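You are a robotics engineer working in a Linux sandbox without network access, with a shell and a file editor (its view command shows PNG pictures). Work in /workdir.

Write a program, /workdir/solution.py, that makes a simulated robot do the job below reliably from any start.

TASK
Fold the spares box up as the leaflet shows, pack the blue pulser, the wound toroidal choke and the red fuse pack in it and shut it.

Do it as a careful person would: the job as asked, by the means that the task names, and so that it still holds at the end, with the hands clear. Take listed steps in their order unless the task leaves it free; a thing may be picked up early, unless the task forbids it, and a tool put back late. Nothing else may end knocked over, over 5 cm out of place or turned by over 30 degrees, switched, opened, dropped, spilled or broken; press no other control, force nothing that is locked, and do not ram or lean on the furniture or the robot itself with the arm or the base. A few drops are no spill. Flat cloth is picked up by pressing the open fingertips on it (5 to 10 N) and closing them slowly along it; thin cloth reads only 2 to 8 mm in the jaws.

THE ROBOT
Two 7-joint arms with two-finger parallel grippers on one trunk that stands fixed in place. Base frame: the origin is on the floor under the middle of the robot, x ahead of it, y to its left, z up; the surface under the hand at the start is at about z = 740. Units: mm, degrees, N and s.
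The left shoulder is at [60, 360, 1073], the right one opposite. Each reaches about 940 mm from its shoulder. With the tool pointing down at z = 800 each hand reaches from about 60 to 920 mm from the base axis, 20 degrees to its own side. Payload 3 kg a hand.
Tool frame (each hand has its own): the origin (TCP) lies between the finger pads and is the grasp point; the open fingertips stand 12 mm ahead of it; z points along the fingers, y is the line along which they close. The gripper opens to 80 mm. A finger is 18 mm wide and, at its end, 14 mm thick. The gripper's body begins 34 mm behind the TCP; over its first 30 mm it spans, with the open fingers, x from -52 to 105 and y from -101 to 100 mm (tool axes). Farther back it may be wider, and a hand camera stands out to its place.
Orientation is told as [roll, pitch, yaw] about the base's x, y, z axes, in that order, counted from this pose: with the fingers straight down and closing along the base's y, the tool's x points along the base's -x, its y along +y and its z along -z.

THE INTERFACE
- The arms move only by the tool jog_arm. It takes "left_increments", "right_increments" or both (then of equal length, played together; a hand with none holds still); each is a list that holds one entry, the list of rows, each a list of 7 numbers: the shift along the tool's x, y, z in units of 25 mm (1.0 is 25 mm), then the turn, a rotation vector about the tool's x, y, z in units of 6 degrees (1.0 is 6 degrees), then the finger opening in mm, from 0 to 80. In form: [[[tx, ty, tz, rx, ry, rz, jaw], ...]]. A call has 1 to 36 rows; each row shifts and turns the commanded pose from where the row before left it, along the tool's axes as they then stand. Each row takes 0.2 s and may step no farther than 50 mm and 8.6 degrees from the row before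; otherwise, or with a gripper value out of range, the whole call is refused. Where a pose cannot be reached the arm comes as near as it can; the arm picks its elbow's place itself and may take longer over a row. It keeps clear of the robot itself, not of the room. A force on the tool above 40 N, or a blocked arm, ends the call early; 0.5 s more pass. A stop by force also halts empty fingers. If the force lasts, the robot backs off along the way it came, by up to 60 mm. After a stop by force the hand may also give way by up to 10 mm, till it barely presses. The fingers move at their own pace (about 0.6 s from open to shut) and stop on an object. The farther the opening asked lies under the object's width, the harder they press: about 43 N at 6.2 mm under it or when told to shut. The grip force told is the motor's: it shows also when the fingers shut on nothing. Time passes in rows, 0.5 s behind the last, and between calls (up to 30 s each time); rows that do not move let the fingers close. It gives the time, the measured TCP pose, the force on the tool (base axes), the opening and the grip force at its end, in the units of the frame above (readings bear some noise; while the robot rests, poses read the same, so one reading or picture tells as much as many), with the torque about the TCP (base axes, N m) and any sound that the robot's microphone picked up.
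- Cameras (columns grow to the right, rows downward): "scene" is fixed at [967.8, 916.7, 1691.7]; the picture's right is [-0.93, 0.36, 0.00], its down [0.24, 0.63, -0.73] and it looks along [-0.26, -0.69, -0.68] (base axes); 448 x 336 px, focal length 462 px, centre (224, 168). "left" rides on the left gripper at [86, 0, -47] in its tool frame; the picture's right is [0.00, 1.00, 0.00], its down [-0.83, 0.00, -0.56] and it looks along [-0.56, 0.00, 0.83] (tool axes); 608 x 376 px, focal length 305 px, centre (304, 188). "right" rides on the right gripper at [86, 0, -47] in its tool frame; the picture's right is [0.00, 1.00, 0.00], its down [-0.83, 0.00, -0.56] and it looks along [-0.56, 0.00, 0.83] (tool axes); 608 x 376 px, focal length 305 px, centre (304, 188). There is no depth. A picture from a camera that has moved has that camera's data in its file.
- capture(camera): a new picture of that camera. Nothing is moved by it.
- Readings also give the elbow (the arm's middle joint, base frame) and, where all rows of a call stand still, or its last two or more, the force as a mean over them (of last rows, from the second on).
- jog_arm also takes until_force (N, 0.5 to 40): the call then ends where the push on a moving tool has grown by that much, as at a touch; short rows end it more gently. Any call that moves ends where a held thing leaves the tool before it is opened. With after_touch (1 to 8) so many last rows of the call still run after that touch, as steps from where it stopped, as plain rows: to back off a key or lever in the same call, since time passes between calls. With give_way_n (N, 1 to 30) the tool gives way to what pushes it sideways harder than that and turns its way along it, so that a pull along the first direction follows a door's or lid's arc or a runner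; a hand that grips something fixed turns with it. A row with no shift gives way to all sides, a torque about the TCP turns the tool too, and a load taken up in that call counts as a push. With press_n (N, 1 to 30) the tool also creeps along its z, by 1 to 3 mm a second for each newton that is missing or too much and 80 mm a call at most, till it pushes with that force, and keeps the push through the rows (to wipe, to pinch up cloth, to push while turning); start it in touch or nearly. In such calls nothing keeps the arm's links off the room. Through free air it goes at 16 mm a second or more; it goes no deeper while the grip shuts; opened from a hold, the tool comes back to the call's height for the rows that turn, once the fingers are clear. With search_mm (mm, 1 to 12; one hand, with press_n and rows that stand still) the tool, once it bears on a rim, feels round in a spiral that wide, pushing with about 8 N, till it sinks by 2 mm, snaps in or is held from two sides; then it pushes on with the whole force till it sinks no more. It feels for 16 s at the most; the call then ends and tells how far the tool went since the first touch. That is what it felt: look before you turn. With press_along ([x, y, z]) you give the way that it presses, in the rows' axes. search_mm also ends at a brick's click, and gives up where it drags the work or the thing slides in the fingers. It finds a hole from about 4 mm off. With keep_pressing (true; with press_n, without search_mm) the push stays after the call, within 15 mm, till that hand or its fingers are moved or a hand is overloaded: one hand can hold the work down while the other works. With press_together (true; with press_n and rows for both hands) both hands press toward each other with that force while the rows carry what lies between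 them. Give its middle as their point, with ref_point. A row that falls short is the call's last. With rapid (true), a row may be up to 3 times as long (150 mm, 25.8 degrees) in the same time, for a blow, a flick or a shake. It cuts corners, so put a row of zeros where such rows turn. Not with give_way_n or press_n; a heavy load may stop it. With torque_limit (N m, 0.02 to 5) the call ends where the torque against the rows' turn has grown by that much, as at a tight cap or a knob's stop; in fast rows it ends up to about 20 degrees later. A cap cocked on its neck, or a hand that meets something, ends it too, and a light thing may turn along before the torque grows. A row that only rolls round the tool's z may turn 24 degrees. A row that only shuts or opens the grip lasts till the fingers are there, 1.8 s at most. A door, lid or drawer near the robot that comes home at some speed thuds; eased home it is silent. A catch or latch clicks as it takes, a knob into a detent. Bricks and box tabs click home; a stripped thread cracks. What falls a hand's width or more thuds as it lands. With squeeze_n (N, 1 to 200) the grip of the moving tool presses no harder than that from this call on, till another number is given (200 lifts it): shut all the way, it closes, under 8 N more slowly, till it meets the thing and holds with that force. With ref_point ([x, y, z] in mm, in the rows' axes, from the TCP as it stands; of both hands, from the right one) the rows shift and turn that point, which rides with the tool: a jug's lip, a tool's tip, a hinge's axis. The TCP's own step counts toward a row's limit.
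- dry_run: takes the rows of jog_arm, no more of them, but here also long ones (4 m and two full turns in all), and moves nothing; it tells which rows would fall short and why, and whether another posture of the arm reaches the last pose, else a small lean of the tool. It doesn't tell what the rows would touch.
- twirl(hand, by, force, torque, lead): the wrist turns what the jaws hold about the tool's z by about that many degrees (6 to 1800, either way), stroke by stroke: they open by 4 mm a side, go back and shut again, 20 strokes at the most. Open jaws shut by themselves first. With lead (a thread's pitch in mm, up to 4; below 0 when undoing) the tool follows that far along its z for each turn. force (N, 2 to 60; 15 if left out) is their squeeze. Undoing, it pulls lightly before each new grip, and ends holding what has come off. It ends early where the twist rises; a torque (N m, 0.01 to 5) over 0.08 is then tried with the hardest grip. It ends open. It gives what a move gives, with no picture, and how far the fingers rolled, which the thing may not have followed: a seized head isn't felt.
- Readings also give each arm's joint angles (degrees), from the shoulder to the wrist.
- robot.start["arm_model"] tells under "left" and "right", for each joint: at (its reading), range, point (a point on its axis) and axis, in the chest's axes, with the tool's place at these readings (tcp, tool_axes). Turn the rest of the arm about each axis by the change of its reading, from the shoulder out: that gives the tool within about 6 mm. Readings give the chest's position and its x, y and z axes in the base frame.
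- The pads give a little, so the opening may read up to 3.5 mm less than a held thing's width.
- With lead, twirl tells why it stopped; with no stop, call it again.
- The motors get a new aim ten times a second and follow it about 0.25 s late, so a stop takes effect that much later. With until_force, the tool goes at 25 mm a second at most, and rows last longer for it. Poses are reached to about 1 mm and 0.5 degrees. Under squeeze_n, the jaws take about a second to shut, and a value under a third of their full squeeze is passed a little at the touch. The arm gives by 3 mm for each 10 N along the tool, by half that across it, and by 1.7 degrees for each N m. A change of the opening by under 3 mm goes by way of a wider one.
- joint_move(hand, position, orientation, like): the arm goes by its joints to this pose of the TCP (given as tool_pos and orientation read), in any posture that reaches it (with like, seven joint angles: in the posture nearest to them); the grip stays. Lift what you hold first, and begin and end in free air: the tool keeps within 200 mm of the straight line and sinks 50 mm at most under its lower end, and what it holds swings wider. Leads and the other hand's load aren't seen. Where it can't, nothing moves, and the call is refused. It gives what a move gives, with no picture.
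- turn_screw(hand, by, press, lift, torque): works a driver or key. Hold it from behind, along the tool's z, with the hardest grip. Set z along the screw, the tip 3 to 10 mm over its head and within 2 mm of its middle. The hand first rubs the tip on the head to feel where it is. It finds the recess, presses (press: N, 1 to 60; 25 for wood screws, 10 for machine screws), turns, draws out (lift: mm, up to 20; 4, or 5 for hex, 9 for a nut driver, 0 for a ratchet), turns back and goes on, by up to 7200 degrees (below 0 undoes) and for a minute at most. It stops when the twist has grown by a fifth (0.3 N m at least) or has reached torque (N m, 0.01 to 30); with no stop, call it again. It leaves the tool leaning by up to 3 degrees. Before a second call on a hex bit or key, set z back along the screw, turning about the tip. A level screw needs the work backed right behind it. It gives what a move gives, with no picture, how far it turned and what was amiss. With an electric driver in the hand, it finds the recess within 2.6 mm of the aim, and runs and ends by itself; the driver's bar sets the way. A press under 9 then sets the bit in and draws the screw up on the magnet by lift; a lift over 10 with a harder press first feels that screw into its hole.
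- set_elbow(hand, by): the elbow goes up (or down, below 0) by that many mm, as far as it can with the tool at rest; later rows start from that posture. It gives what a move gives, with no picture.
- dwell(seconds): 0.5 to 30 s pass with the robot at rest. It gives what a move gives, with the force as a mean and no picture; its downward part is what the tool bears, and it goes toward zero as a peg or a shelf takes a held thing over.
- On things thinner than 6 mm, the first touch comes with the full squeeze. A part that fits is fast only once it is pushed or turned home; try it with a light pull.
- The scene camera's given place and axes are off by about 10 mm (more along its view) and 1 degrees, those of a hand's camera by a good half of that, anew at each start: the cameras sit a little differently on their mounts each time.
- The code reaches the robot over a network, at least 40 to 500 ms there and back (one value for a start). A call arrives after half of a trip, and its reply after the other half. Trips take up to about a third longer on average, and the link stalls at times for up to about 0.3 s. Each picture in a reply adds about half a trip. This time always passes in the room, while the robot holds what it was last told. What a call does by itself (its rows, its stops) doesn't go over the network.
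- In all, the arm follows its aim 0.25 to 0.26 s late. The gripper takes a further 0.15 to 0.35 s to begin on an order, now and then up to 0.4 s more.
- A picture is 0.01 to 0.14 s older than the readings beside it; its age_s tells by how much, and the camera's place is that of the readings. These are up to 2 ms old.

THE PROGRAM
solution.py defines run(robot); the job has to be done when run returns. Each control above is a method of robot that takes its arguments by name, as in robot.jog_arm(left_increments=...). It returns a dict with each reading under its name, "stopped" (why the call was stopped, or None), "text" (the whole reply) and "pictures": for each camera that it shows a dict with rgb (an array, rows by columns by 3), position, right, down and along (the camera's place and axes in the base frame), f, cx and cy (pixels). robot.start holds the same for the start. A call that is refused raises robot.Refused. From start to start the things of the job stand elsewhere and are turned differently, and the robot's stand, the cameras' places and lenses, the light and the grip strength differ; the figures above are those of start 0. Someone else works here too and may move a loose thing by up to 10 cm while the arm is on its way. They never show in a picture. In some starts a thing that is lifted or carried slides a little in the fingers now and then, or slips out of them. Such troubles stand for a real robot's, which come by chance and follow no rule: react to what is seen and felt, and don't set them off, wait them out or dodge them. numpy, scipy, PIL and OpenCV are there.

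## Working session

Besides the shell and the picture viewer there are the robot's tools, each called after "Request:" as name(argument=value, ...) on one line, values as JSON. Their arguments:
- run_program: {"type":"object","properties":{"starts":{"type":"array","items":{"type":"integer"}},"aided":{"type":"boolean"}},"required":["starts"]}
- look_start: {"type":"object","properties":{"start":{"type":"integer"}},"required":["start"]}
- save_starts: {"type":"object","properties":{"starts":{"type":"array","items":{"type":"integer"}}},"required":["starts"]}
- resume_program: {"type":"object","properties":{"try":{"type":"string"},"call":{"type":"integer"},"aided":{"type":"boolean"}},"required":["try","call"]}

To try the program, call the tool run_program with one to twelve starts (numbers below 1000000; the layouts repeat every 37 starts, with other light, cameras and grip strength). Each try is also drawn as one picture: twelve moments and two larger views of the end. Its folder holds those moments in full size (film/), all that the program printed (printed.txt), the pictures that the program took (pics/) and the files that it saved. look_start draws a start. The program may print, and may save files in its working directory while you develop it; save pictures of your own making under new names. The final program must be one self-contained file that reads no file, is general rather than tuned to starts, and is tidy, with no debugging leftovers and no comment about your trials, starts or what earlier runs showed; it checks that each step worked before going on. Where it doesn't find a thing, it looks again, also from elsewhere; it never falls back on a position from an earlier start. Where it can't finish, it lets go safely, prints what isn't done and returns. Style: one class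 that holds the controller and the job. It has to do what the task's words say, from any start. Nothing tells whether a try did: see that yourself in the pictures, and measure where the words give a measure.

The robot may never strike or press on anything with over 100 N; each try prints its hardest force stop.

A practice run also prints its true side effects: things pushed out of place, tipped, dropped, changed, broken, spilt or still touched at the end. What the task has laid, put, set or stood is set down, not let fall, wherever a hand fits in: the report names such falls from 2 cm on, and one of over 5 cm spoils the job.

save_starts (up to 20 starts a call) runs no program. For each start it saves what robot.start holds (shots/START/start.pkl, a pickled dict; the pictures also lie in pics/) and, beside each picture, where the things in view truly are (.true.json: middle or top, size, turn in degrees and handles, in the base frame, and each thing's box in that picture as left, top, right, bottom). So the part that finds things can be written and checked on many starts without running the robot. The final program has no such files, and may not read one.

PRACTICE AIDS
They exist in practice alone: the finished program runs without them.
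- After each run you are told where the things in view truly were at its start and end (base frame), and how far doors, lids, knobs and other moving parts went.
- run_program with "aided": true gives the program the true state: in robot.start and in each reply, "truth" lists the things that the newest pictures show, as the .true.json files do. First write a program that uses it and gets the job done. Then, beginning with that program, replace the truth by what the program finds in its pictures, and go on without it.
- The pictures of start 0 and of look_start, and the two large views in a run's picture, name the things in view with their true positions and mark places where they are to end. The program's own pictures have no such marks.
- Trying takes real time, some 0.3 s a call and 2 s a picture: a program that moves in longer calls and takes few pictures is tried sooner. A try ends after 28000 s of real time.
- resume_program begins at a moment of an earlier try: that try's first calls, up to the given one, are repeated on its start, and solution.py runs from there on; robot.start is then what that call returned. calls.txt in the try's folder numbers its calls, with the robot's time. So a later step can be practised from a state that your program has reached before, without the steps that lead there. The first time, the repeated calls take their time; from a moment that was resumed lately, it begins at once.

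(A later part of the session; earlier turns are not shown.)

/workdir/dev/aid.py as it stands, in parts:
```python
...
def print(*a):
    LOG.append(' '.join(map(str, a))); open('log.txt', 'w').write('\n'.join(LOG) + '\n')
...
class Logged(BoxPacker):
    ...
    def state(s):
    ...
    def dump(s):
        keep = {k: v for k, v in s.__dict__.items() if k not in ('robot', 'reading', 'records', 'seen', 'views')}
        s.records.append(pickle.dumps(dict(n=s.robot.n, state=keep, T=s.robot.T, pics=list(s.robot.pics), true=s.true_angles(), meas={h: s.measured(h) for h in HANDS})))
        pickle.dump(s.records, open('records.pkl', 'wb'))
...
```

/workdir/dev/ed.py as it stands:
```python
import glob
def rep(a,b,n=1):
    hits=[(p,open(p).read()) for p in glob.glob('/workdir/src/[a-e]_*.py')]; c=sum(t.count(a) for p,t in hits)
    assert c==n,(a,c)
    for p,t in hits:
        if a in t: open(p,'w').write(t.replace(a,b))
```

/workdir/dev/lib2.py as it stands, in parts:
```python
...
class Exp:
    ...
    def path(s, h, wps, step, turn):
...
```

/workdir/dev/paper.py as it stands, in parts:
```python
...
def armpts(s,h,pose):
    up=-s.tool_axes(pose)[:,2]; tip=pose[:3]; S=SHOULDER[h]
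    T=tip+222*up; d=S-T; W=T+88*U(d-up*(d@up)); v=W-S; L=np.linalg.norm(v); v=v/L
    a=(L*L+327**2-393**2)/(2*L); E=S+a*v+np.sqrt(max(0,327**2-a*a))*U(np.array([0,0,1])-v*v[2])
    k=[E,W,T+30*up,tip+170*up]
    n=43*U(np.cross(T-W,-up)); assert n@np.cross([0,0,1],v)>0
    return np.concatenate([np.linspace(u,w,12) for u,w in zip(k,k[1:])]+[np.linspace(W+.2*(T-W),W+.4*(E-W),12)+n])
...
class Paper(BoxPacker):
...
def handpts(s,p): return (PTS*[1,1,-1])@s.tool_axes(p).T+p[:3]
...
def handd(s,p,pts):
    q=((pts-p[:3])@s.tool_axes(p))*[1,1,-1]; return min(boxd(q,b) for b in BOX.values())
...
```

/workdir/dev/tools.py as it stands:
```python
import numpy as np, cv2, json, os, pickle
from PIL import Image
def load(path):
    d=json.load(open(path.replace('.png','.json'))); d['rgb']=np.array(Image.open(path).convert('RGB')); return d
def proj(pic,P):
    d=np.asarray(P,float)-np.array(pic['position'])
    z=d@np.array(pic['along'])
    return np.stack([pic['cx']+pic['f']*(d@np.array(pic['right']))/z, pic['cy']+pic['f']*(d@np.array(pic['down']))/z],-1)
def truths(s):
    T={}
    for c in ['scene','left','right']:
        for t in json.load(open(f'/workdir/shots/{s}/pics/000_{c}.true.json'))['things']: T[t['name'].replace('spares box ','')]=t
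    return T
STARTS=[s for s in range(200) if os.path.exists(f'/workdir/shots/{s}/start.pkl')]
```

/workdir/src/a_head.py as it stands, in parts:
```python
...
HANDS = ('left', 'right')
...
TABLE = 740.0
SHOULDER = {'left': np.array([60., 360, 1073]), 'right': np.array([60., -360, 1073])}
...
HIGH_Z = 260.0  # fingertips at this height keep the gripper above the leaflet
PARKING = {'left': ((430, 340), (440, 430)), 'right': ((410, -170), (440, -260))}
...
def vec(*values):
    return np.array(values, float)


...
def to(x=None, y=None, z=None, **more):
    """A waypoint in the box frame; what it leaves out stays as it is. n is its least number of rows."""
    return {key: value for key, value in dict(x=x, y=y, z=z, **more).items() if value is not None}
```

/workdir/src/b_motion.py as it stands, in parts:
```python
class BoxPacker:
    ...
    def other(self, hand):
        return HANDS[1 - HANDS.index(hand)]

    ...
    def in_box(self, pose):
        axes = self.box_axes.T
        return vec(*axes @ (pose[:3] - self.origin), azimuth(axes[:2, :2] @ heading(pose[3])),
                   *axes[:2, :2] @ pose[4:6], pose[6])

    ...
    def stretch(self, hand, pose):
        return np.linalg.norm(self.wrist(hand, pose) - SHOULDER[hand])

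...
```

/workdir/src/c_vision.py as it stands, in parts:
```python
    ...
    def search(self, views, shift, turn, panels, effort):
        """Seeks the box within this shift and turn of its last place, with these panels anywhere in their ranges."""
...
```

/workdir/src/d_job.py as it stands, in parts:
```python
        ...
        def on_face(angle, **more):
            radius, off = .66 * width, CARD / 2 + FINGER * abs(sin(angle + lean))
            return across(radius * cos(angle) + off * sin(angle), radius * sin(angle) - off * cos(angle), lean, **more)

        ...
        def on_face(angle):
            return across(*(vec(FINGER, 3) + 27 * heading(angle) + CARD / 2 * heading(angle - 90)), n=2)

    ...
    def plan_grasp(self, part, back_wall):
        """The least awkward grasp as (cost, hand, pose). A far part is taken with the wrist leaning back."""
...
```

```bash
cd /workdir && dev/S 074
```

```text
== 074_start0

  yaw 322 [617.2 92. 740. ] left 1 err[-0.8 -0. -0.3]
  #15 LS33 #25 RS84,RF-22,RB-22 #32 LS85,LF-22,LB-22 #38 LS78,LF86 #44 RS78,RF83 #50 LB86 #57 RB86 #66 WT7,IW68 #72 FW41,IW41 #90 LS88,RS88,LF90,RF90,RB86,FW90,WT81,IW98,LB86 #95 WT78,IW101 #106 FL66 
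  ne 1199, in survey
  def survey(s, e): super().survey(e); s.dump()
  ~~~~~~~~~~~~~~^^^
  File "solution.py", line 670, in survey
  if self.fit_box(views, expected) < GOOD_FIT:
  ~~~~~~~~~~~~^^^^^^^^^^^^^^^^^
  File "solution.py", line 1189, in fit_box
  q = super().fit_box(views, expected, *a); e = s.errs(); bad = q < .7 or '/' in e or np.linalg.norm(s.origin - s.true_pose()[0]) > 2.5
  File "solution.py", line 536, in fit_box
  self.angle.update(angles)
  ~~~~~~~~~~~~~~~~~^^^^^^^^
  ValueError: dictionary update sequence element #0 has length 4; 2 is required
  
  
== 074_start13

  yaw 282 [488.1 21.2 740. ] left 1 err[-0.9 0.2 -0.7]
  #13 flipr0,LS34 #23 RS87,RF-32,RB-32 #30 LS86,LF-28,LB-28 #36 LS80,LF85 #42 RF83,RS80 #48 LB89 #54 RB86 #65 flipr0,WT8,IW69 #71 FW40,IW41 #87 flipr0,LB89,RB86,LS89,RS90,RF90,LF89,FW89,WT86,IW95 #92 WT83 
  #94 fit // q0.77 err[-1.2 -0.3 -0.2] RF80/90
  #108 FL65 
  ne 1199, in survey
  def survey(s, e): super().survey(e); s.dump()
  ~~~~~~~~~~~~~~^^^
  File "solution.py", line 670, in survey
  if self.fit_box(views, expected) < GOOD_FIT:
  ~~~~~~~~~~~~^^^^^^^^^^^^^^^^^
  File "solution.py", line 1189, in fit_box
  q = super().fit_box(views, expected, *a); e = s.errs(); bad = q < .7 or '/' in e or np.linalg.norm(s.origin - s.true_pose()[0]) > 2.5
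  File "solution.py", line 536, in fit_box
  self.angle.update(angles)
  ~~~~~~~~~~~~~~~~~^^^^^^^^
  ValueError: dictionary update sequence element #0 has length 4; 2 is required
  
  
== 074_start18

  yaw -49 [608.7 198.8 740. ] left 1 err[0.7 -0.2 -0.6]
  #20 LS36 #31 RS86,RF-28,RB-28 
  #37 fold_panel t97 A[-58.2 3. 24.3] F[-2 1 5] w30 | box=[5 4]-0t0 LS=140 LF=-12 LB=-12 el=4 // stopped in row 23 (left hand): the arm was blocked (hand on something outside); the commanded pose is now the measured one
  folding the first side: a hand was stopped
  #38 LS73,LF-5,LB-5 
  #40 fit // q0.72 err[-2.5 2.2 -1.2]
  #44 LS67,LF85 #50 RS80,RF85 #56 LB85 #63 RB86 #73 WT6,IW69 
  #79 rise t225 A[-20. 117.4 6.2] F[0 0 0] w50 B[-0.9 -115.5 109.5] F[-1 0 1] w70 | box=[-1 4]-0t0 // stopped in row 2 (left hand): th
  #79 FW42,IW42 #80  
  #82 part // pulser True [-0.9 0.1 -13.5] least0.86
  #98 LS88,LB85,RB85,RS89,LF90,RF90,FW90,WT80,IW99 #103 WT78,IW102 #115 FL66 
  ne 1199, in survey
  def survey(s, e): super().survey(e); s.dump()
  ~~~~~~~~~~~~~~^^^
  File "solution.py", line 670, in survey
  if self.fit_box(views, expected) < GOOD_FIT:
  ~~~~~~~~~~~~^^^^^^^^^^^^^^^^^
  File "solution.py", line 1189, in fit_box
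  q = super().fit_box(views, expected, *a); e = s.errs(); bad = q < .7 or '/' in e or np.linalg.norm(s.origin - s.true_pose()[0]) > 2.5
  File "solution.py", line 536, in fit_box
  self.angle.update(angles)
  ~~~~~~~~~~~~~~~~~^^^^^^^^
  ValueError: dictionary update sequence element #0 has length 4; 2 is required
  
  
== 074_start32

  yaw -16 [547. 2.3 740. ] left 1 err[-0. -0.7 -0.5]
  #10 bear_on t28 A[-144.7 29. 0.4] F[1 1 0] w30 | // stopped in row 2 (left hand): th
  #19 LS32 #30 RS85,RF-26,RB-26 #37 LS84,LF-22,LB-22 #43 LS78,LF84 #49 RS79,RF85 #55 LS76,LB86 #61 RB86 
  #67 bear_on t181 B[1.2 -187.2 0.4] F[1 0 0] w12 | box=[1 2]0t0 // stopped in row 6 (right hand): t
  #73 WT6,IW69 #79 FW42,IW41 #94 LS88,RS88,LB86,RB86,LF90,RF90,FW90,WT81,IW98 
  #96 fit // q0.79 err[-0.5 -0.4 -0.2] LF81/90 RF80/90
  #99 WT79,IW100 
  #103 hold_and_reach t274 A[-14.5 329.5 6.2] F[0 0 1] w0 B[9.9 172.9 3.3] F[0 0 0] w59 | box=[2 3]1t0 // stopped in row 11 (right hand):
  #113 FL66 
  ne 1199, in survey
  def survey(s, e): super().survey(e); s.dump()
  ~~~~~~~~~~~~~~^^^
  File "solution.py", line 670, in survey
  if self.fit_box(views, expected) < GOOD_FIT:
  ~~~~~~~~~~~~^^^^^^^^^^^^^^^^^
  File "solution.py", line 1189, in fit_box
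  q = super().fit_box(views, expected, *a); e = s.errs(); bad = q < .7 or '/' in e or np.linalg.norm(s.origin - s.true_pose()[0]) > 2.5
  File "solution.py", line 536, in fit_box
  self.angle.update(angles)
  ~~~~~~~~~~~~~~~~~^^^^^^^^
  ValueError: dictionary update sequence element #0 has length 4; 2 is required
  
  
```

```bash
cd /workdir && python3 - <<'E'
import sys; sys.path.insert(0,'dev')
from ed import rep
rep("0), ['flap'])","0), {'flap': 64})")
rep("lean), [wing])","lean), {wing: 95})")
E
dev/G 074_start18 33 38 220; ls runs/074_start18 runs/074_start18/film; sed -n 36,39p runs/074_start18/calls.txt | cut -c1-300; python3 - <<'E'
import sys; sys.path.insert(0,'/workdir/dev')
from paper import *
R=[pickle.loads(r) for r in pickle.load(open('/workdir/runs/074_start18/records.pkl','rb'))]
s=Paper(18); np.set_printoptions(precision=0,suppress=True)
for r in R:
    if r['n'] in (36,37):
        P=r['meas']; a,b=(armpts(s,h,P[h]) for h in HANDS); print(P, np.linalg.norm(a[:,None]-b,axis=2).min(), min(handd(s,P[h],handpts(s,P[s.other(h)])) for h in HANDS),[s.stretch(h,P[h]) for h in HANDS])
E
```

```text
#33 fit q0.86 err[1.2 0.2 -0.6] 
#34 station t87 A[-140.7 2.5 133.3] F[1 1 0] w30 B[45.7 -0.8 129.6] F[1 0 0] w80 | box=[-1 -1]1t0
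#35 hold_and_reach t90 A[-144.6 -0.3 8.7] F[0 1 0] w30 B[45.7 2.6 2.9] F[1 -5 14] w80 | box=[-1 0]1t0
#36 bear_on t92 B[45.7 2.9 2.8] F[0 -8 21] w80 | 
#37 fold_panel t97 A[-58.2 3. 24.3] F[-2 1 5] w30 | box=[5 4]-0t0 LS=140 LF=-12 LB=-12 // stopped in row 23 (left hand): the arm was blocked (hand on something outside); the commanded pose is now the measured one
folding the first side: a hand was stopped
#38 rise t99 A[-59.8 3.9 125.5] F[-1 0 0] w30 B[47.4 5.2 130.6] F[0 0 0] w80 | box=[29 4]3t0 LS=73 LF=-5 LB=-5
runs/074_start18:
calls.txt
film
film.png
log.txt
pics
printed.txt
records.pkl
solution.py

runs/074_start18/film:
00_0s.png
01_24s.png
02_38s.png
03_58s.png
04_87s.png
05_118s.png
06_138s.png
07_167s.png
08_202s.png
09_238s.png
10_272s.png
11_312s.png
36 92.1 s jog_arm
37 97.3 s jog_arm
38 98.8 s jog_arm
39 99.0 s capture
{'left': array([517., 306., 749., 132.,  -0.,  -0.,  30.]), 'right': array([646., 166., 743., 311.,  -0.,   0.,  80.])} 161.70871908316494 85.9887324465285 [np.float64(385.2587795692001), np.float64(707.3441508268505)]
{'left': array([577., 244., 764., 132., -14.,  15.,  30.]), 'right': array([649., 165., 743., 311.,  -0.,   0.,  80.])} 146.243382962988 26.687682755233695 [np.float64(403.27034677425183), np.float64(708.8804562780109)]
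```

```bash
cd /workdir && grep -n "'flap': 64\|wing: 95" src/d_job.py && dev/mk 'J=s.jog; s.jog=lambda t,**o:(print(s.robot.dry_run(**{h+"_increments":s.increments(s.aim[h],p) for h,p in t.items()})["text"][:600]) if max(map(len,t.values()))>25 else 0, J(t,**o), print(s.reading["text"]) if s.reading["stopped"] else 0, s.robot.capture(camera="scene") if s.reading["stopped"] else 0)[1]; s.fold_panel("left side",158,20,(128,0),0)' Logged 074_start18 33
```

```text
243:                  lambda: self.fold_panel('flap', 112, 15, (self.stagger() + 10, -103), 0), {'flap': 64})
247:                      lambda: self.fold_panel(wing, 178, lean, hold_at, lean), {wing: 95})
```

Request:
resume_program(try="074_start18", call=33, aided=true)

```text
start 18: the program ran to its end; ended at 84 s after 1 calls; force stops 0; side effects: none; picture: runs/075_start18/film.png
truly, at the start (base frame, mm): spares box middle [608.0, 199.0, 741.0], turned -48.0 degrees; blue pulser middle [750.0, 54.0, 750.0], turned -2.0 degrees; spares box inside top [610.0, 201.0, 743.0], turned -48.0 degrees; wound toroidal choke middle [654.0, -23.0, 750.0], turned 31.0 degrees; red fuse pack middle [758.0, -168.0, 750.0], turned -35.0 degrees; spares box left side middle [538.0, 278.0, 741.0], turned to 0.0 degrees (shut 90.0, open 0.0); spares box left back ear middle [615.0, 347.0, 741.0], turned to 0.0 degrees (shut 90.0, open 0.0); spares box left front ear middle [460.0, 209.0, 741.0], turned to -0.0 degrees (shut 90.0, open 0.0); spares box back wall middle [685.0, 268.0, 741.0], turned to -0.0 degrees (shut 90.0, open 0.0); spares box front wall middle [531.0, 131.0, 741.0], turned to -0.0 degrees (shut 90.0, open 0.0); spares box wall top middle [511.0, 113.0, 741.0],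 turned to -0.0 degrees (shut 90.0, open 0.0); spares box left lid wing middle [698.0, 406.0, 741.0], turned to 0.0 degrees (shut 90.0, open 0.0); spares box inner wall middle [490.0, 95.0, 741.0], turned to 0.0 degrees (shut 90.0, open 0.0); spares box right side middle [678.0, 120.0, 741.0], turned to 0.0 degrees (shut 90.0, open 0.0); spares box lid middle [759.0, 333.0, 741.0], turned to 0.0 degrees (shut 90.0, open 0.0); spares box right front ear middle [600.0, 51.0, 741.0], turned to -0.0 degrees (shut 90.0, open 0.0)
truly, at the end (base frame, mm): spares box middle [612.0, 198.0, 741.0], turned -48.0 degrees; blue pulser middle [750.0, 54.0, 750.0], turned -2.0 degrees; spares box inside top [613.0, 200.0, 743.0], turned -48.0 degrees; wound toroidal choke middle [654.0, -23.0, 750.0], turned 31.0 degrees; red fuse pack middle [758.0, -168.0, 750.0], turned -35.0 degrees; spares box right side middle [667.0, 136.0, 766.0], turned to 85.8 degrees (shut 90.0, open 0.0); spares box left side middle [545.0, 274.0, 756.0], turned to 35.9 degrees (shut 90.0, open 0.0); spares box right back ear middle [750.0, 193.0, 764.0], turned to -28.5 degrees (shut 90.0, open 0.0); spares box right front ear middle [601.0, 59.0, 764.0], turned to -28.5 degrees (shut 90.0, open 0.0); spares box left back ear middle [622.0, 342.0, 756.0], turned to 0.1 degrees (shut 90.0, open 0.0); spares box left front ear middle [467.0, 204.0, 756.0], turned to 0.0 degrees (shut 90.0, open 0.0); spares box front wall middle [535.0, 130.0, 742.0], turned to 0.0 degrees (shut 90.0, open 0.0); spares box back wall middle [689.0, 267.0, 742.0], turned to 0.0 degrees (shut 90.0, open 0.0); spares box wall top middle [514.0, 112.0, 742.0], turned to -0.0 degrees (shut 90.0, open 0.0); spares box inner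 wall middle [494.0, 94.0, 742.0], turned to -0.0 degrees (shut 90.0, open 0.0); spares box lid middle [762.0, 332.0, 742.0], turned to -0.1 degrees (shut 90.0, open 0.0)
truly, parts that move: spares box left side turns from 90 (shut) to 0 (open) degrees: 0 at the start, 0 to 52.1 on the way, 35.9 at the end; spares box left back ear turns from 90 (shut) to 0 (open) degrees: 0 at the start, 0 to 0.1 on the way, 0.1 at the end; spares box left front ear turns from 90 (shut) to 0 (open) degrees: -0 at the start, -0 to -0 on the way, 0 at the end; spares box back wall turns from 90 (shut) to 0 (open) degrees: -0 at the start, -0 to 0.1 on the way, 0 at the end; spares box front wall turns from 90 (shut) to 0 (open) degrees: -0 at the start, -0 to -0 on the way, 0 at the end; spares box wall top turns from 90 (shut) to 0 (open) degrees: -0 at the start, -0 to -0 on the way, -0 at the end; spares box left lid wing turns from 90 (shut) to 0 (open) degrees: 0 at the start, 0 to 0 on the way, 0 at the end; spares box inner wall turns from 90 (shut) to 0 (open) degrees: 0 at the start, 0 to 0 on the way, -0 at the end
```

```bash
cd /workdir && d=$(ls -d runs/* | tail -1); echo $d; cut -c1-260 $d/log.txt | head -40; ls $d/pics
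```

```text
runs/075_start18
#34 station t84 A[-141.2    3.2  133. ] F[0 0 1] w30 B[ 44.7  -0.9 129. ] F[ 0 -1  0] w80 | box=[-1 -1]1t0 LS=36 RS=86 RF=-28 RB=-28 er=2
ne 1180, in jog
    print(t, '|', s.state(), *('// ' + e for e in extra)); s.dump(); return text
                                                           ~~~~~~^^
  File "solution.py", line 1183, in dump
    s.records.append(pickle.dumps(dict(n=s.robot.n, state=keep, T=s.robot.T, pics=list(s.robot.pics), true=s.true_angles(), meas={h: s.measured(h) for h in HANDS})))
                     ~~~~~~~~~~~~^^^^^^^^^^^^^^^^^^^^^^^^^^^^^^^^^^^^^^^^^^^^^^^^^^^^^^^^^^^^^^^^^^^^^^^^^^^^^^^^^^^^^^^^^^^^^^^^^^^^^^^^^^^^^^^^^^^^^^^^^^^^^^^^^^^
AttributeError: Can't get local object 'run.<locals>.<lambda>'

044_right.json
044_right.png
```

```bash
cd /workdir && python3 - <<'E'
t=open('dev/aid.py').read()
t=t.replace("""        print(t, '|', s.state(), *('// ' + e for e in extra)); s.dump(); return text""","""        print(t, '|', s.state(), *('// ' + e for e in extra)); s.dump()
        if 'blocked' in text or 'out of reach' in text: print(*(f"{h} q{np.round(L[h + '_joint angles'])} e{np.round(L[h + '_elbow'])}" for h in HANDS))
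        return text""")
t=t.replace("('robot', 'reading', 'records', 'seen', 'views')","('robot', 'reading', 'records', 'seen', 'views', 'jog')")
open('dev/aid.py','w').write(t)
E
dev/mk 'J=s.jog; s.jog=lambda t,**o:(print(s.robot.dry_run(**{h+"_increments":s.increments(s.aim[h],p) for h,p in t.items()})["text"][:600]) if max(map(len,t.values()))>25 else 0, J(t,**o), s.robot.capture(camera="scene") if s.reading["stopped"] else 0)[1]; s.fold_panel("left side",158,20,(128,0),0)' Logged 074_start18 33
```

```text
(no output)
```

Request:
resume_program(try="074_start18", call=33, aided=true)

```text
start 18: the program ran to its end; ended at 95 s after 6 calls; force stops 0; side effects: kitbox is still touched; kitbox left side is still touched; picture: runs/076_start18/film.png
truly, at the start (base frame, mm): spares box middle [608.0, 199.0, 741.0], turned -48.0 degrees; blue pulser middle [750.0, 54.0, 750.0], turned -2.0 degrees; spares box inside top [610.0, 201.0, 743.0], turned -48.0 degrees; wound toroidal choke middle [654.0, -23.0, 750.0], turned 31.0 degrees; red fuse pack middle [758.0, -168.0, 750.0], turned -35.0 degrees; spares box left side middle [538.0, 278.0, 741.0], turned to 0.0 degrees (shut 90.0, open 0.0); spares box left back ear middle [615.0, 347.0, 741.0], turned to 0.0 degrees (shut 90.0, open 0.0); spares box left front ear middle [460.0, 209.0, 741.0], turned to -0.0 degrees (shut 90.0, open 0.0); spares box back wall middle [685.0, 268.0, 741.0], turned to -0.0 degrees (shut 90.0, open 0.0); spares box front wall middle [531.0, 131.0, 741.0], turned to -0.0 degrees (shut 90.0, open 0.0); spares box wall top middle [511.0, 113.0, 741.0], turned to -0.0 degrees (shut 90.0, open 0.0); spares box left lid wing middle [698.0, 406.0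, 741.0], turned to 0.0 degrees (shut 90.0, open 0.0); spares box inner wall middle [490.0, 95.0, 741.0], turned to 0.0 degrees (shut 90.0, open 0.0); spares box right side middle [678.0, 120.0, 741.0], turned to 0.0 degrees (shut 90.0, open 0.0); spares box lid middle [759.0, 333.0, 741.0], turned to 0.0 degrees (shut 90.0, open 0.0); spares box right front ear middle [600.0, 51.0, 741.0], turned to -0.0 degrees (shut 90.0, open 0.0)
truly, at the end (base frame, mm): spares box middle [619.0, 198.0, 741.0], turned -49.0 degrees; blue pulser middle [750.0, 54.0, 750.0], turned -2.0 degrees; spares box inside top [620.0, 199.0, 743.0], turned -49.0 degrees; wound toroidal choke middle [654.0, -23.0, 750.0], turned 31.0 degrees; red fuse pack middle [758.0, -168.0, 750.0], turned -35.0 degrees; spares box left side middle [577.0, 246.0, 757.0], turned to 139.4 degrees (shut 90.0, open 0.0); spares box right side middle [673.0, 135.0, 766.0], turned to 85.7 degrees (shut 90.0, open 0.0); spares box left front ear middle [496.0, 180.0, 762.0], turned to -11.5 degrees (shut 90.0, open 0.0); spares box right back ear middle [757.0, 191.0, 764.0], turned to -28.5 degrees (shut 90.0, open 0.0); spares box back wall middle [696.0, 266.0, 741.0], turned to 0.0 degrees (shut 90.0, open 0.0); spares box front wall middle [541.0, 130.0, 742.0], turned to 0.0 degrees (shut 90.0, open 0.0); spares box right front ear middle [606.0, 58.0, 764.0], turned to -28.5 degrees (shut 90.0, open 0.0); spares box wall top middle [520.0, 112.0, 742.0], turned to -0.0 degrees (shut 90.0, open 0.0); spares box inner wall middle [500.0, 94.0, 742.0], turned to -0.0 degrees (shut 90.0, open 0.0); spares box lid middle [770.0, 331.0, 742.0], turned to -0.0 degrees (shut 90.0, open 0.0); spares box right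 lid wing middle [835.0, 261.0, 742.0], turned to 0.0 degrees (shut 90.0, open 0.0)
truly, parts that move: spares box left side turns from 90 (shut) to 0 (open) degrees: 0 at the start, 0 to 139.4 on the way, 139.4 at the end; spares box left back ear turns from 90 (shut) to 0 (open) degrees: 0 at the start, -11.5 to 0.1 on the way, -11.5 at the end; spares box left front ear turns from 90 (shut) to 0 (open) degrees: -0 at the start, -11.5 to -0 on the way, -11.5 at the end; spares box back wall turns from 90 (shut) to 0 (open) degrees: -0 at the start, -0 to 0.1 on the way, 0 at the end; spares box front wall turns from 90 (shut) to 0 (open) degrees: -0 at the start, -0 to -0 on the way, 0 at the end; spares box wall top turns from 90 (shut) to 0 (open) degrees: -0 at the start, -0 to -0 on the way, -0 at the end; spares box left lid wing turns from 90 (shut) to 0 (open) degrees: 0 at the start, 0 to 0 on the way, 0 at the end; spares box inner wall turns from 90 (shut) to 0 (open) degrees: 0 at the start, 0 to 0 on the way, -0 at the end
```

```bash
cd /workdir && d=$(ls -d runs/* | tail -1); echo $d; cut -c1-400 $d/log.txt | head -40; ls $d/pics
```

```text
runs/076_start18
#34 station t84 A[-140.9    3.1  132.9] F[-1  0  0] w30 B[ 44.8  -0.9 129.1] F[0 0 0] w80 | box=[-1 -1]1t0 LS=36 RS=86 RF=-28 RB=-28 er=2
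#35 hold_and_reach t87 A[-144.8   -0.3    8.9] F[1 0 0] w30 B[46.4  2.8  3.1] F[ 1 -6 14] w80 | box=[-1  0]1t0
#36 bear_on t89 B[46.4  3.1  3. ] F[ 0 -8 21] w80 | box=[-1  1]1t0
every row is in reach
#38 fold_panel t94 A[-58.7   3.   24.2] F[-1  0  6] w30 | box=[4 4]-0t0 LS=139 LF=-11 LB=-12 el=4 // stopped in row 23 (left hand): the arm was blocked (hand on something outside); the commanded pose is now the measured one
left q[-18.  33.  27. 139.   5.  -3. -51.] e[ 290.  397. 1300.] right q[ 33.  76.  20.  45. -22.  62. -83.] e[ 319. -160. 1075.]
                                                                                                                                   ~~~~~~~~~~~~^^^^^^^^^^^^^^^^^^^^^^^^^^^^^^
  File "solution.py", line 762, in fold_panel
    self.go(hand, *path, across(width + 15, width, n=3))
    ~~~~~~~^^^^^^^^^^^^^^^^^^^^^^^^^^^^^^^^^^^^^^^^^^^^^
  File "solution.py", line 328, in go
    return self.move({hand: waypoints}, **options)
           ~~~~~~~~~^^^^^^^^^^^^^^^^^^^^^^^^^^^^^^
  File "solution.py", line 318, in move
    raise InterruptedError('a hand was stopped')
InterruptedError: a hand was stopped

045_right.json
045_right.png
053_scene.json
053_scene.png
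```

```bash
cd /workdir && python3 - <<'E'
import pickle,cv2,numpy as np
from PIL import Image
s=pickle.load(open('shots/18/start.pkl','rb'))['arm_model']['left']
print([j['range'] for j in s['joints']] if 'joints' in s else s)
im=Image.open('runs/076_start18/film.png'); print(im.size)
w,h=im.size; im.crop((0,int(h*.55),w,h)).resize((1200,int(1200*h*.45/w))).save('pics/a.png')
E
cat dev/kin.py
```

```text
{'at': [4.68, -7.33, 3.29, 136.37, 0.54, 50.96, 7.62], 'range': [[-164.0, 164.0], [-99.0, 99.0], [-164.0, 164.0], [6.0, 174.0], [-164.0, 164.0], [-33.0, 179.0], [-209.0, 119.0]], 'point': [[60.0, 360.0, 0.0], [60.0, 360.0, 0.0], [19.8, 363.3, 313.4], [100.8, 351.9, 323.9], [447.9, 304.8, 146.1], [447.9, 304.8, 146.1], [535.1, 293.2, 39.1]], 'axis': [[0.0, 0.0, -1.0], [0.0815, 0.9967, 0.0], [0.1272, -0.0104, -0.9918], [0.1381, 0.9904, 0.0073], [-0.7698, 0.1027, 0.6299], [0.1322, 0.9912, 0.0], [0.0001, 0.0, 1.0]], 'slides': [False, False, False, False, False, False, False], 'tcp': [535.1, 293.2, -60.9], 'tool_axes': [[-1.0, -0.0004, 0.0001], [-0.0004, 1.0, 0.0], [-0.0001, 0.0, -1.0]]}
(1280, 1000)
import numpy as np, pickle
from scipy.spatial.transform import Rotation as Rot
np.set_printoptions(precision=0,suppress=True,linewidth=200)
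def fk(m,q):
    R=np.eye(3); t=np.array([0,0,1073.]); pts=[]; ax=[]
    for i in range(7):
        p=np.array(m['point'][i]); a=np.array(m['axis'][i])
        pts.append(R@p+t); ax.append(R@a)
        r=Rot.from_rotvec(a*(q[i]-m['at'][i]),degrees=True).as_matrix()
        t=t+R@(p-r@p); R=R@r
    return np.array(pts),np.array(ax),R@m['tcp']+t,R@np.array(m['tool_axes']).T
def line(m,q,n=20):
    p,a,t,R=fk(m,q)
    k=[p[3],p[4],p[6]-107*R[:,2],p[6]+40*R[:,2]]
    return np.concatenate([np.linspace(u,v,n) for u,v in zip(k,k[1:])]),p
if __name__=='__main__':
    M,D=pickle.load(open('/workdir/runs/020_start4/d.pkl','rb'))
    for d in D:
        if 'reach' not in d['text']: continue
        a,pa=line(M['left'],d['left_joint angles']); b,pb=line(M['right'],d['right_joint angles'])
        dd=np.linalg.norm(a[:,None]-b,axis=2); i,j=np.unravel_index(dd.argmin(),dd.shape)
        def sw(p):
            u=p[4]-p[0]; n=np.cross([0,0,1],u); return (p[3]-p[0])@n/np.linalg.norm(n)
        print('meet' in d['text'],round(dd.min()),i,j,b[j]-a[i],'elbow off plane',round(sw(pa)),round(sw(pb)),'wr',round(np.linalg.norm(pa[4]-pa[0])),np.array(d['left_joint angles']),np.array(d['right_joint angles']))
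```

View /workdir/pics/a.png

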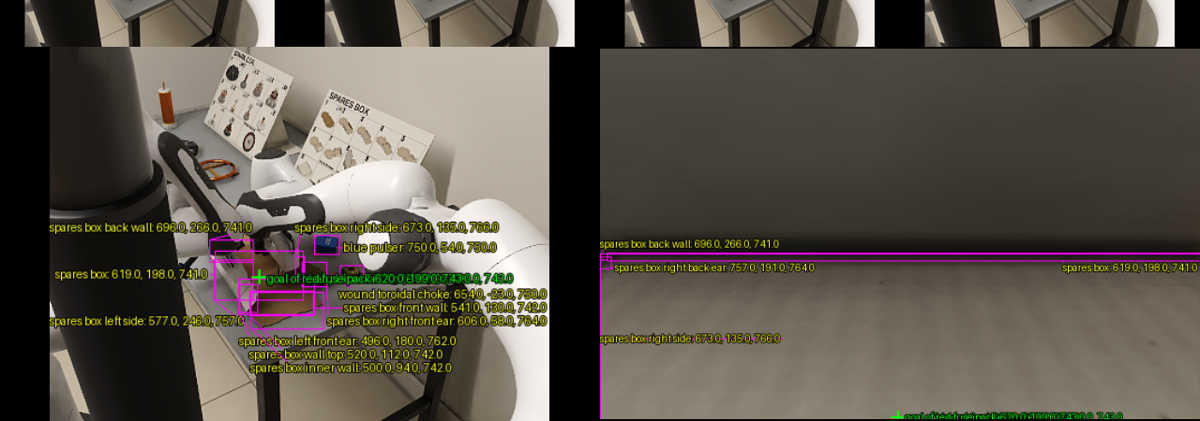

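```bash
cd /workdir && sed -i "s/'views', 'jog')/'views', 'jog', 'go')/" dev/aid.py && dev/mk 'G=s.go; s.go=lambda h,*w,**o: G(h,*w,**o) if len(w)<12 else [G(h,*w[:7])]+[(G(h,x), print(np.round(s.reading["left_joint angles"]))) for x in w[7:16]]; s.fold_panel("left side",158,20,(128,0),0)' Logged 074_start18 33
```

```text
(no output)
```

Request:
resume_program(try="074_start18", call=33, aided=true)

```text
start 18: the program ran to its end; ended at 104 s after 13 calls; force stops 0; side effects: kitbox is still touched; kitbox left side is still touched; kitbox left front ear is still touched; picture: runs/077_start18/film.png
truly, at the start (base frame, mm): spares box middle [608.0, 199.0, 741.0], turned -48.0 degrees; blue pulser middle [750.0, 54.0, 750.0], turned -2.0 degrees; spares box inside top [610.0, 201.0, 743.0], turned -48.0 degrees; wound toroidal choke middle [654.0, -23.0, 750.0], turned 31.0 degrees; red fuse pack middle [758.0, -168.0, 750.0], turned -35.0 degrees; spares box left side middle [538.0, 278.0, 741.0], turned to 0.0 degrees (shut 90.0, open 0.0); spares box left back ear middle [615.0, 347.0, 741.0], turned to 0.0 degrees (shut 90.0, open 0.0); spares box left front ear middle [460.0, 209.0, 741.0], turned to -0.0 degrees (shut 90.0, open 0.0); spares box back wall middle [685.0, 268.0, 741.0], turned to -0.0 degrees (shut 90.0, open 0.0); spares box front wall middle [531.0, 131.0, 741.0], turned to -0.0 degrees (shut 90.0, open 0.0); spares box wall top middle [511.0, 113.0, 741.0], turned to -0.0 degrees (shut 90.0, open 0.0); spares box left lid wing middle [698.0, 406.0, 741.0], turned to 0.0 degrees (shut 90.0, open 0.0); spares box inner wall middle [490.0, 95.0, 741.0], turned to 0.0 degrees (shut 90.0, open 0.0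); spares box right side middle [678.0, 120.0, 741.0], turned to 0.0 degrees (shut 90.0, open 0.0); spares box lid middle [759.0, 333.0, 741.0], turned to 0.0 degrees (shut 90.0, open 0.0); spares box right front ear middle [600.0, 51.0, 741.0], turned to -0.0 degrees (shut 90.0, open 0.0)
truly, at the end (base frame, mm): spares box middle [616.0, 198.0, 741.0], turned -48.0 degrees; blue pulser middle [750.0, 54.0, 750.0], turned -2.0 degrees; spares box inside top [617.0, 200.0, 743.0], turned -48.0 degrees; wound toroidal choke middle [654.0, -23.0, 750.0], turned 31.0 degrees; red fuse pack middle [758.0, -168.0, 750.0], turned -35.0 degrees; spares box left side middle [576.0, 243.0, 751.0], turned to 157.4 degrees (shut 90.0, open 0.0); spares box right side middle [671.0, 136.0, 766.0], turned to 85.8 degrees (shut 90.0, open 0.0); spares box left front ear middle [503.0, 191.0, 775.0], turned to -64.2 degrees (shut 90.0, open 0.0); spares box right back ear middle [754.0, 193.0, 764.0], turned to -28.5 degrees (shut 90.0, open 0.0); spares box back wall middle [693.0, 267.0, 741.0], turned to 0.1 degrees (shut 90.0, open 0.0); spares box right front ear middle [604.0, 58.0, 764.0], turned to -28.5 degrees (shut 90.0, open 0.0); spares box front wall middle [538.0, 130.0, 741.0], turned to 0.0 degrees (shut 90.0, open 0.0); spares box wall top middle [518.0, 112.0, 742.0], turned to -0.0 degrees (shut 90.0, open 0.0); spares box inner wall middle [498.0, 94.0, 742.0], turned to -0.0 degrees (shut 90.0, open 0.0); spares box lid middle [766.0, 332.0, 742.0], turned to -0.1 degrees (shut 90.0, open 0.0); spares box right lid wing middle [832.0, 263.0, 742.0], turned to 0.0 degrees (shut 90.0, open 0.0)
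truly, parts that move: spares box left side turns from 90 (shut) to 0 (open) degrees: 0 at the start, 0 to 157.4 on the way, 157.4 at the end; spares box left back ear turns from 90 (shut) to 0 (open) degrees: 0 at the start, -67.4 to 0.1 on the way, -67.4 at the end; spares box left front ear turns from 90 (shut) to 0 (open) degrees: -0 at the start, -64.2 to -0 on the way, -64.2 at the end; spares box back wall turns from 90 (shut) to 0 (open) degrees: -0 at the start, -0 to 0.1 on the way, 0.1 at the end; spares box front wall turns from 90 (shut) to 0 (open) degrees: -0 at the start, -0 to -0 on the way, 0 at the end; spares box wall top turns from 90 (shut) to 0 (open) degrees: -0 at the start, -0 to -0 on the way, -0 at the end; spares box left lid wing turns from 90 (shut) to 0 (open) degrees: 0 at the start, 0 to 0 on the way, 0 at the end; spares box inner wall turns from 90 (shut) to 0 (open) degrees: 0 at the start, 0 to 0 on the way, -0 at the end
```

```bash
cd /workdir && dev/G 077 37 60 200
```

```text
#37 fold_panel t92 A[-106.9 -0.3 32.6] F[-2 0 -2] w30 | box=[-1 2]1t0 LS=70
#38 fold_panel t92 A[-101.4 -0.1 34.7] F[-3 0 0] w30 | LS=77
[-7. 24. 15. 142. 2. 7. -44.]
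#39 fold_panel t94 A[-89.2 0.9 30.8] F[-4 -1 1] w30 | LS=96
[-24. 30. 30. 144. 5. -4. -52.]
#40 fold_panel t95 A[-79.8 0.7 31.] F[-4 0 0] w30 | LS=111
[-22. 30. 29. 142. 5. -4. -52.]
#41 fold_panel t96 A[-72.3 0.4 28.9] F[-4 1 0] w30 | LS=124
[-20. 31. 28. 141. 5. -4. -51.]
#42 fold_panel t97 A[-65.4 0.7 25.4] F[-8 0 2] w30 | LS=136 LF=-2 LB=-2
[-19. 32. 27. 140. 5. -4. -51.]
#43 fold_panel t98 A[-60.3 0.7 21.8] F[-13 1 9] w30 | box=[1 2]1t0 LS=143 LF=-17 LB=-17
[-17. 33. 27. 139. 6. -4. -50.]
#44 fold_panel t100 A[-57. 0.8 17.7] F[-17 -2 15] w30 | LS=150 LF=-39 LB=-39
[-18. 34. 26. 138. -2. -4. -44.]
#45 fold_panel t103 A[-54.7 0.8 14.] F[-9 2 7] w30 | box=[2 2]1t0 LS=157 LF=-64 LB=-67
[-17. 35. 25. 138. -2. -4. -44.]
#46 fold_panel t104 A[-54.7 0.8 14.] F[-8 1 7] w30 | 
[-17. 35. 25. 138. -2. -4. -44.]
```

```bash
cd /workdir && python3 - <<'E'
import sys; sys.path.insert(0,'dev')
from ed import rep
rep("path += [on_face(a, n=2) for a in sweep] + [to(n=14)]","path += [on_face(a, n=2 if a < 135 else 5) for a in sweep] + [to(n=14)]")
rep("""if resumes == 0 or 'blocked' in self.reading['stopped']:""","""if resumes == 0 or re.search(r'blocked \\((?!hand on something outside)', self.reading['stopped']):""")
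E
grep -ho "blocked[^;]*" runs/*/log.txt | sort | uniq -c
python3 - <<'E'
import sys; sys.path.insert(0,'/workdir/dev')
from paper import *
np.set_printoptions(precision=0,suppress=True)
for n in [n for n in STARTS if n<37 or n==44]:
    s=Paper(n)
    for p,(c,y,z) in s.parts.items():
        d=np.linalg.norm((c-SHOULDER['right'])[:2])
        if d<370: print(n,p[0],c[:2],round(d),'leaf',s.true_leaflet[1,:2],*s.plan_grasp(p,39)[1:])
E
```

```text
      4 blocked
      6 blocked (arm near the other arm)
      9 blocked (forearm on something outside)
      2 blocked (hand on something outside)
4 r [ 365. -227.] 333 leaf [ 312. -282.] right [ 365. -227.  745.  224.   14.   14.   50.]
13 r [ 324. -141.] 343 leaf [ 376. -248.] right [ 324. -141.  744.  259.    2.   10.   50.]
19 r [ 328. -269.] 283 leaf [ 321. -419.] right [ 328. -269.  746.  246.   12.   27.   50.]
22 r [ 294. -193.] 287 leaf [ 300. -271.] right [ 294. -193.  746.  269.    1.   30.   72.]
25 r [ 263. -281.] 218 leaf [ 328. -275.] left [ 263. -281.  744.  134.    0.    0.   50.]
26 r [ 380. -193.] 361 leaf [ 259. -306.] right [ 380. -193.  744.  252.    3.   10.   50.]
28 r [ 320. -167.] 324 leaf [ 377. -264.] right [ 320. -167.  745.  267.    1.   20.   50.]
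35 w [ 384. -225.] 351 leaf [ 340. -335.] right [ 384. -225.  744.  254.    3.   10.   62.]
44 r [ 378. -232.] 343 leaf [ 456. -274.] right [ 378. -232.  744.  196.   10.    3.   72.]
```

```bash
cd /workdir && python3 - <<'E'
import sys; sys.path.insert(0,'dev')
from ed import rep
rep("PARKING = {'left': ((430, 340), (440, 430)), 'right': ((410, -170), (440, -260))}","PARKING = {'left': ((430, 340, 1040), (440, 430, 1040)), 'right': ((410, -170, 1040), (530, -260, 1250))}")
rep("""        back, out = (self.in_box(vec(x, y, TABLE, 0, 0, 0, 0))[:2] for x, y in PARKING[hand])
        if np.linalg.norm(self.in_box(self.aim[hand])[:2] - out) > 30:""","""        back, out = (PARKING[hand] - self.origin) @ self.box_axes
        if np.linalg.norm(self.in_box(self.aim[hand])[:3] - out) > 30:""")
rep("to(*back, lx=0, ly=0), to(z=HIGH_Z + 40), to(*out))","to(*back[:2], lx=0, ly=0), to(*back), to(*out))")
E
dev/mk 's.run()' Logged; python3 dev/paper.py "$(cat dev/ALL)" 22,25 ah
```

```text
22 -65 RW:c-1 packb:L-8 packr:c-1 | bR0/0+2 wR0/0+2 rL10/53+1
25 -80 RW:c-1 packr:L-13 packr:c-1 | bR0/1+3 wR0/1+3 rL0/65+1
```

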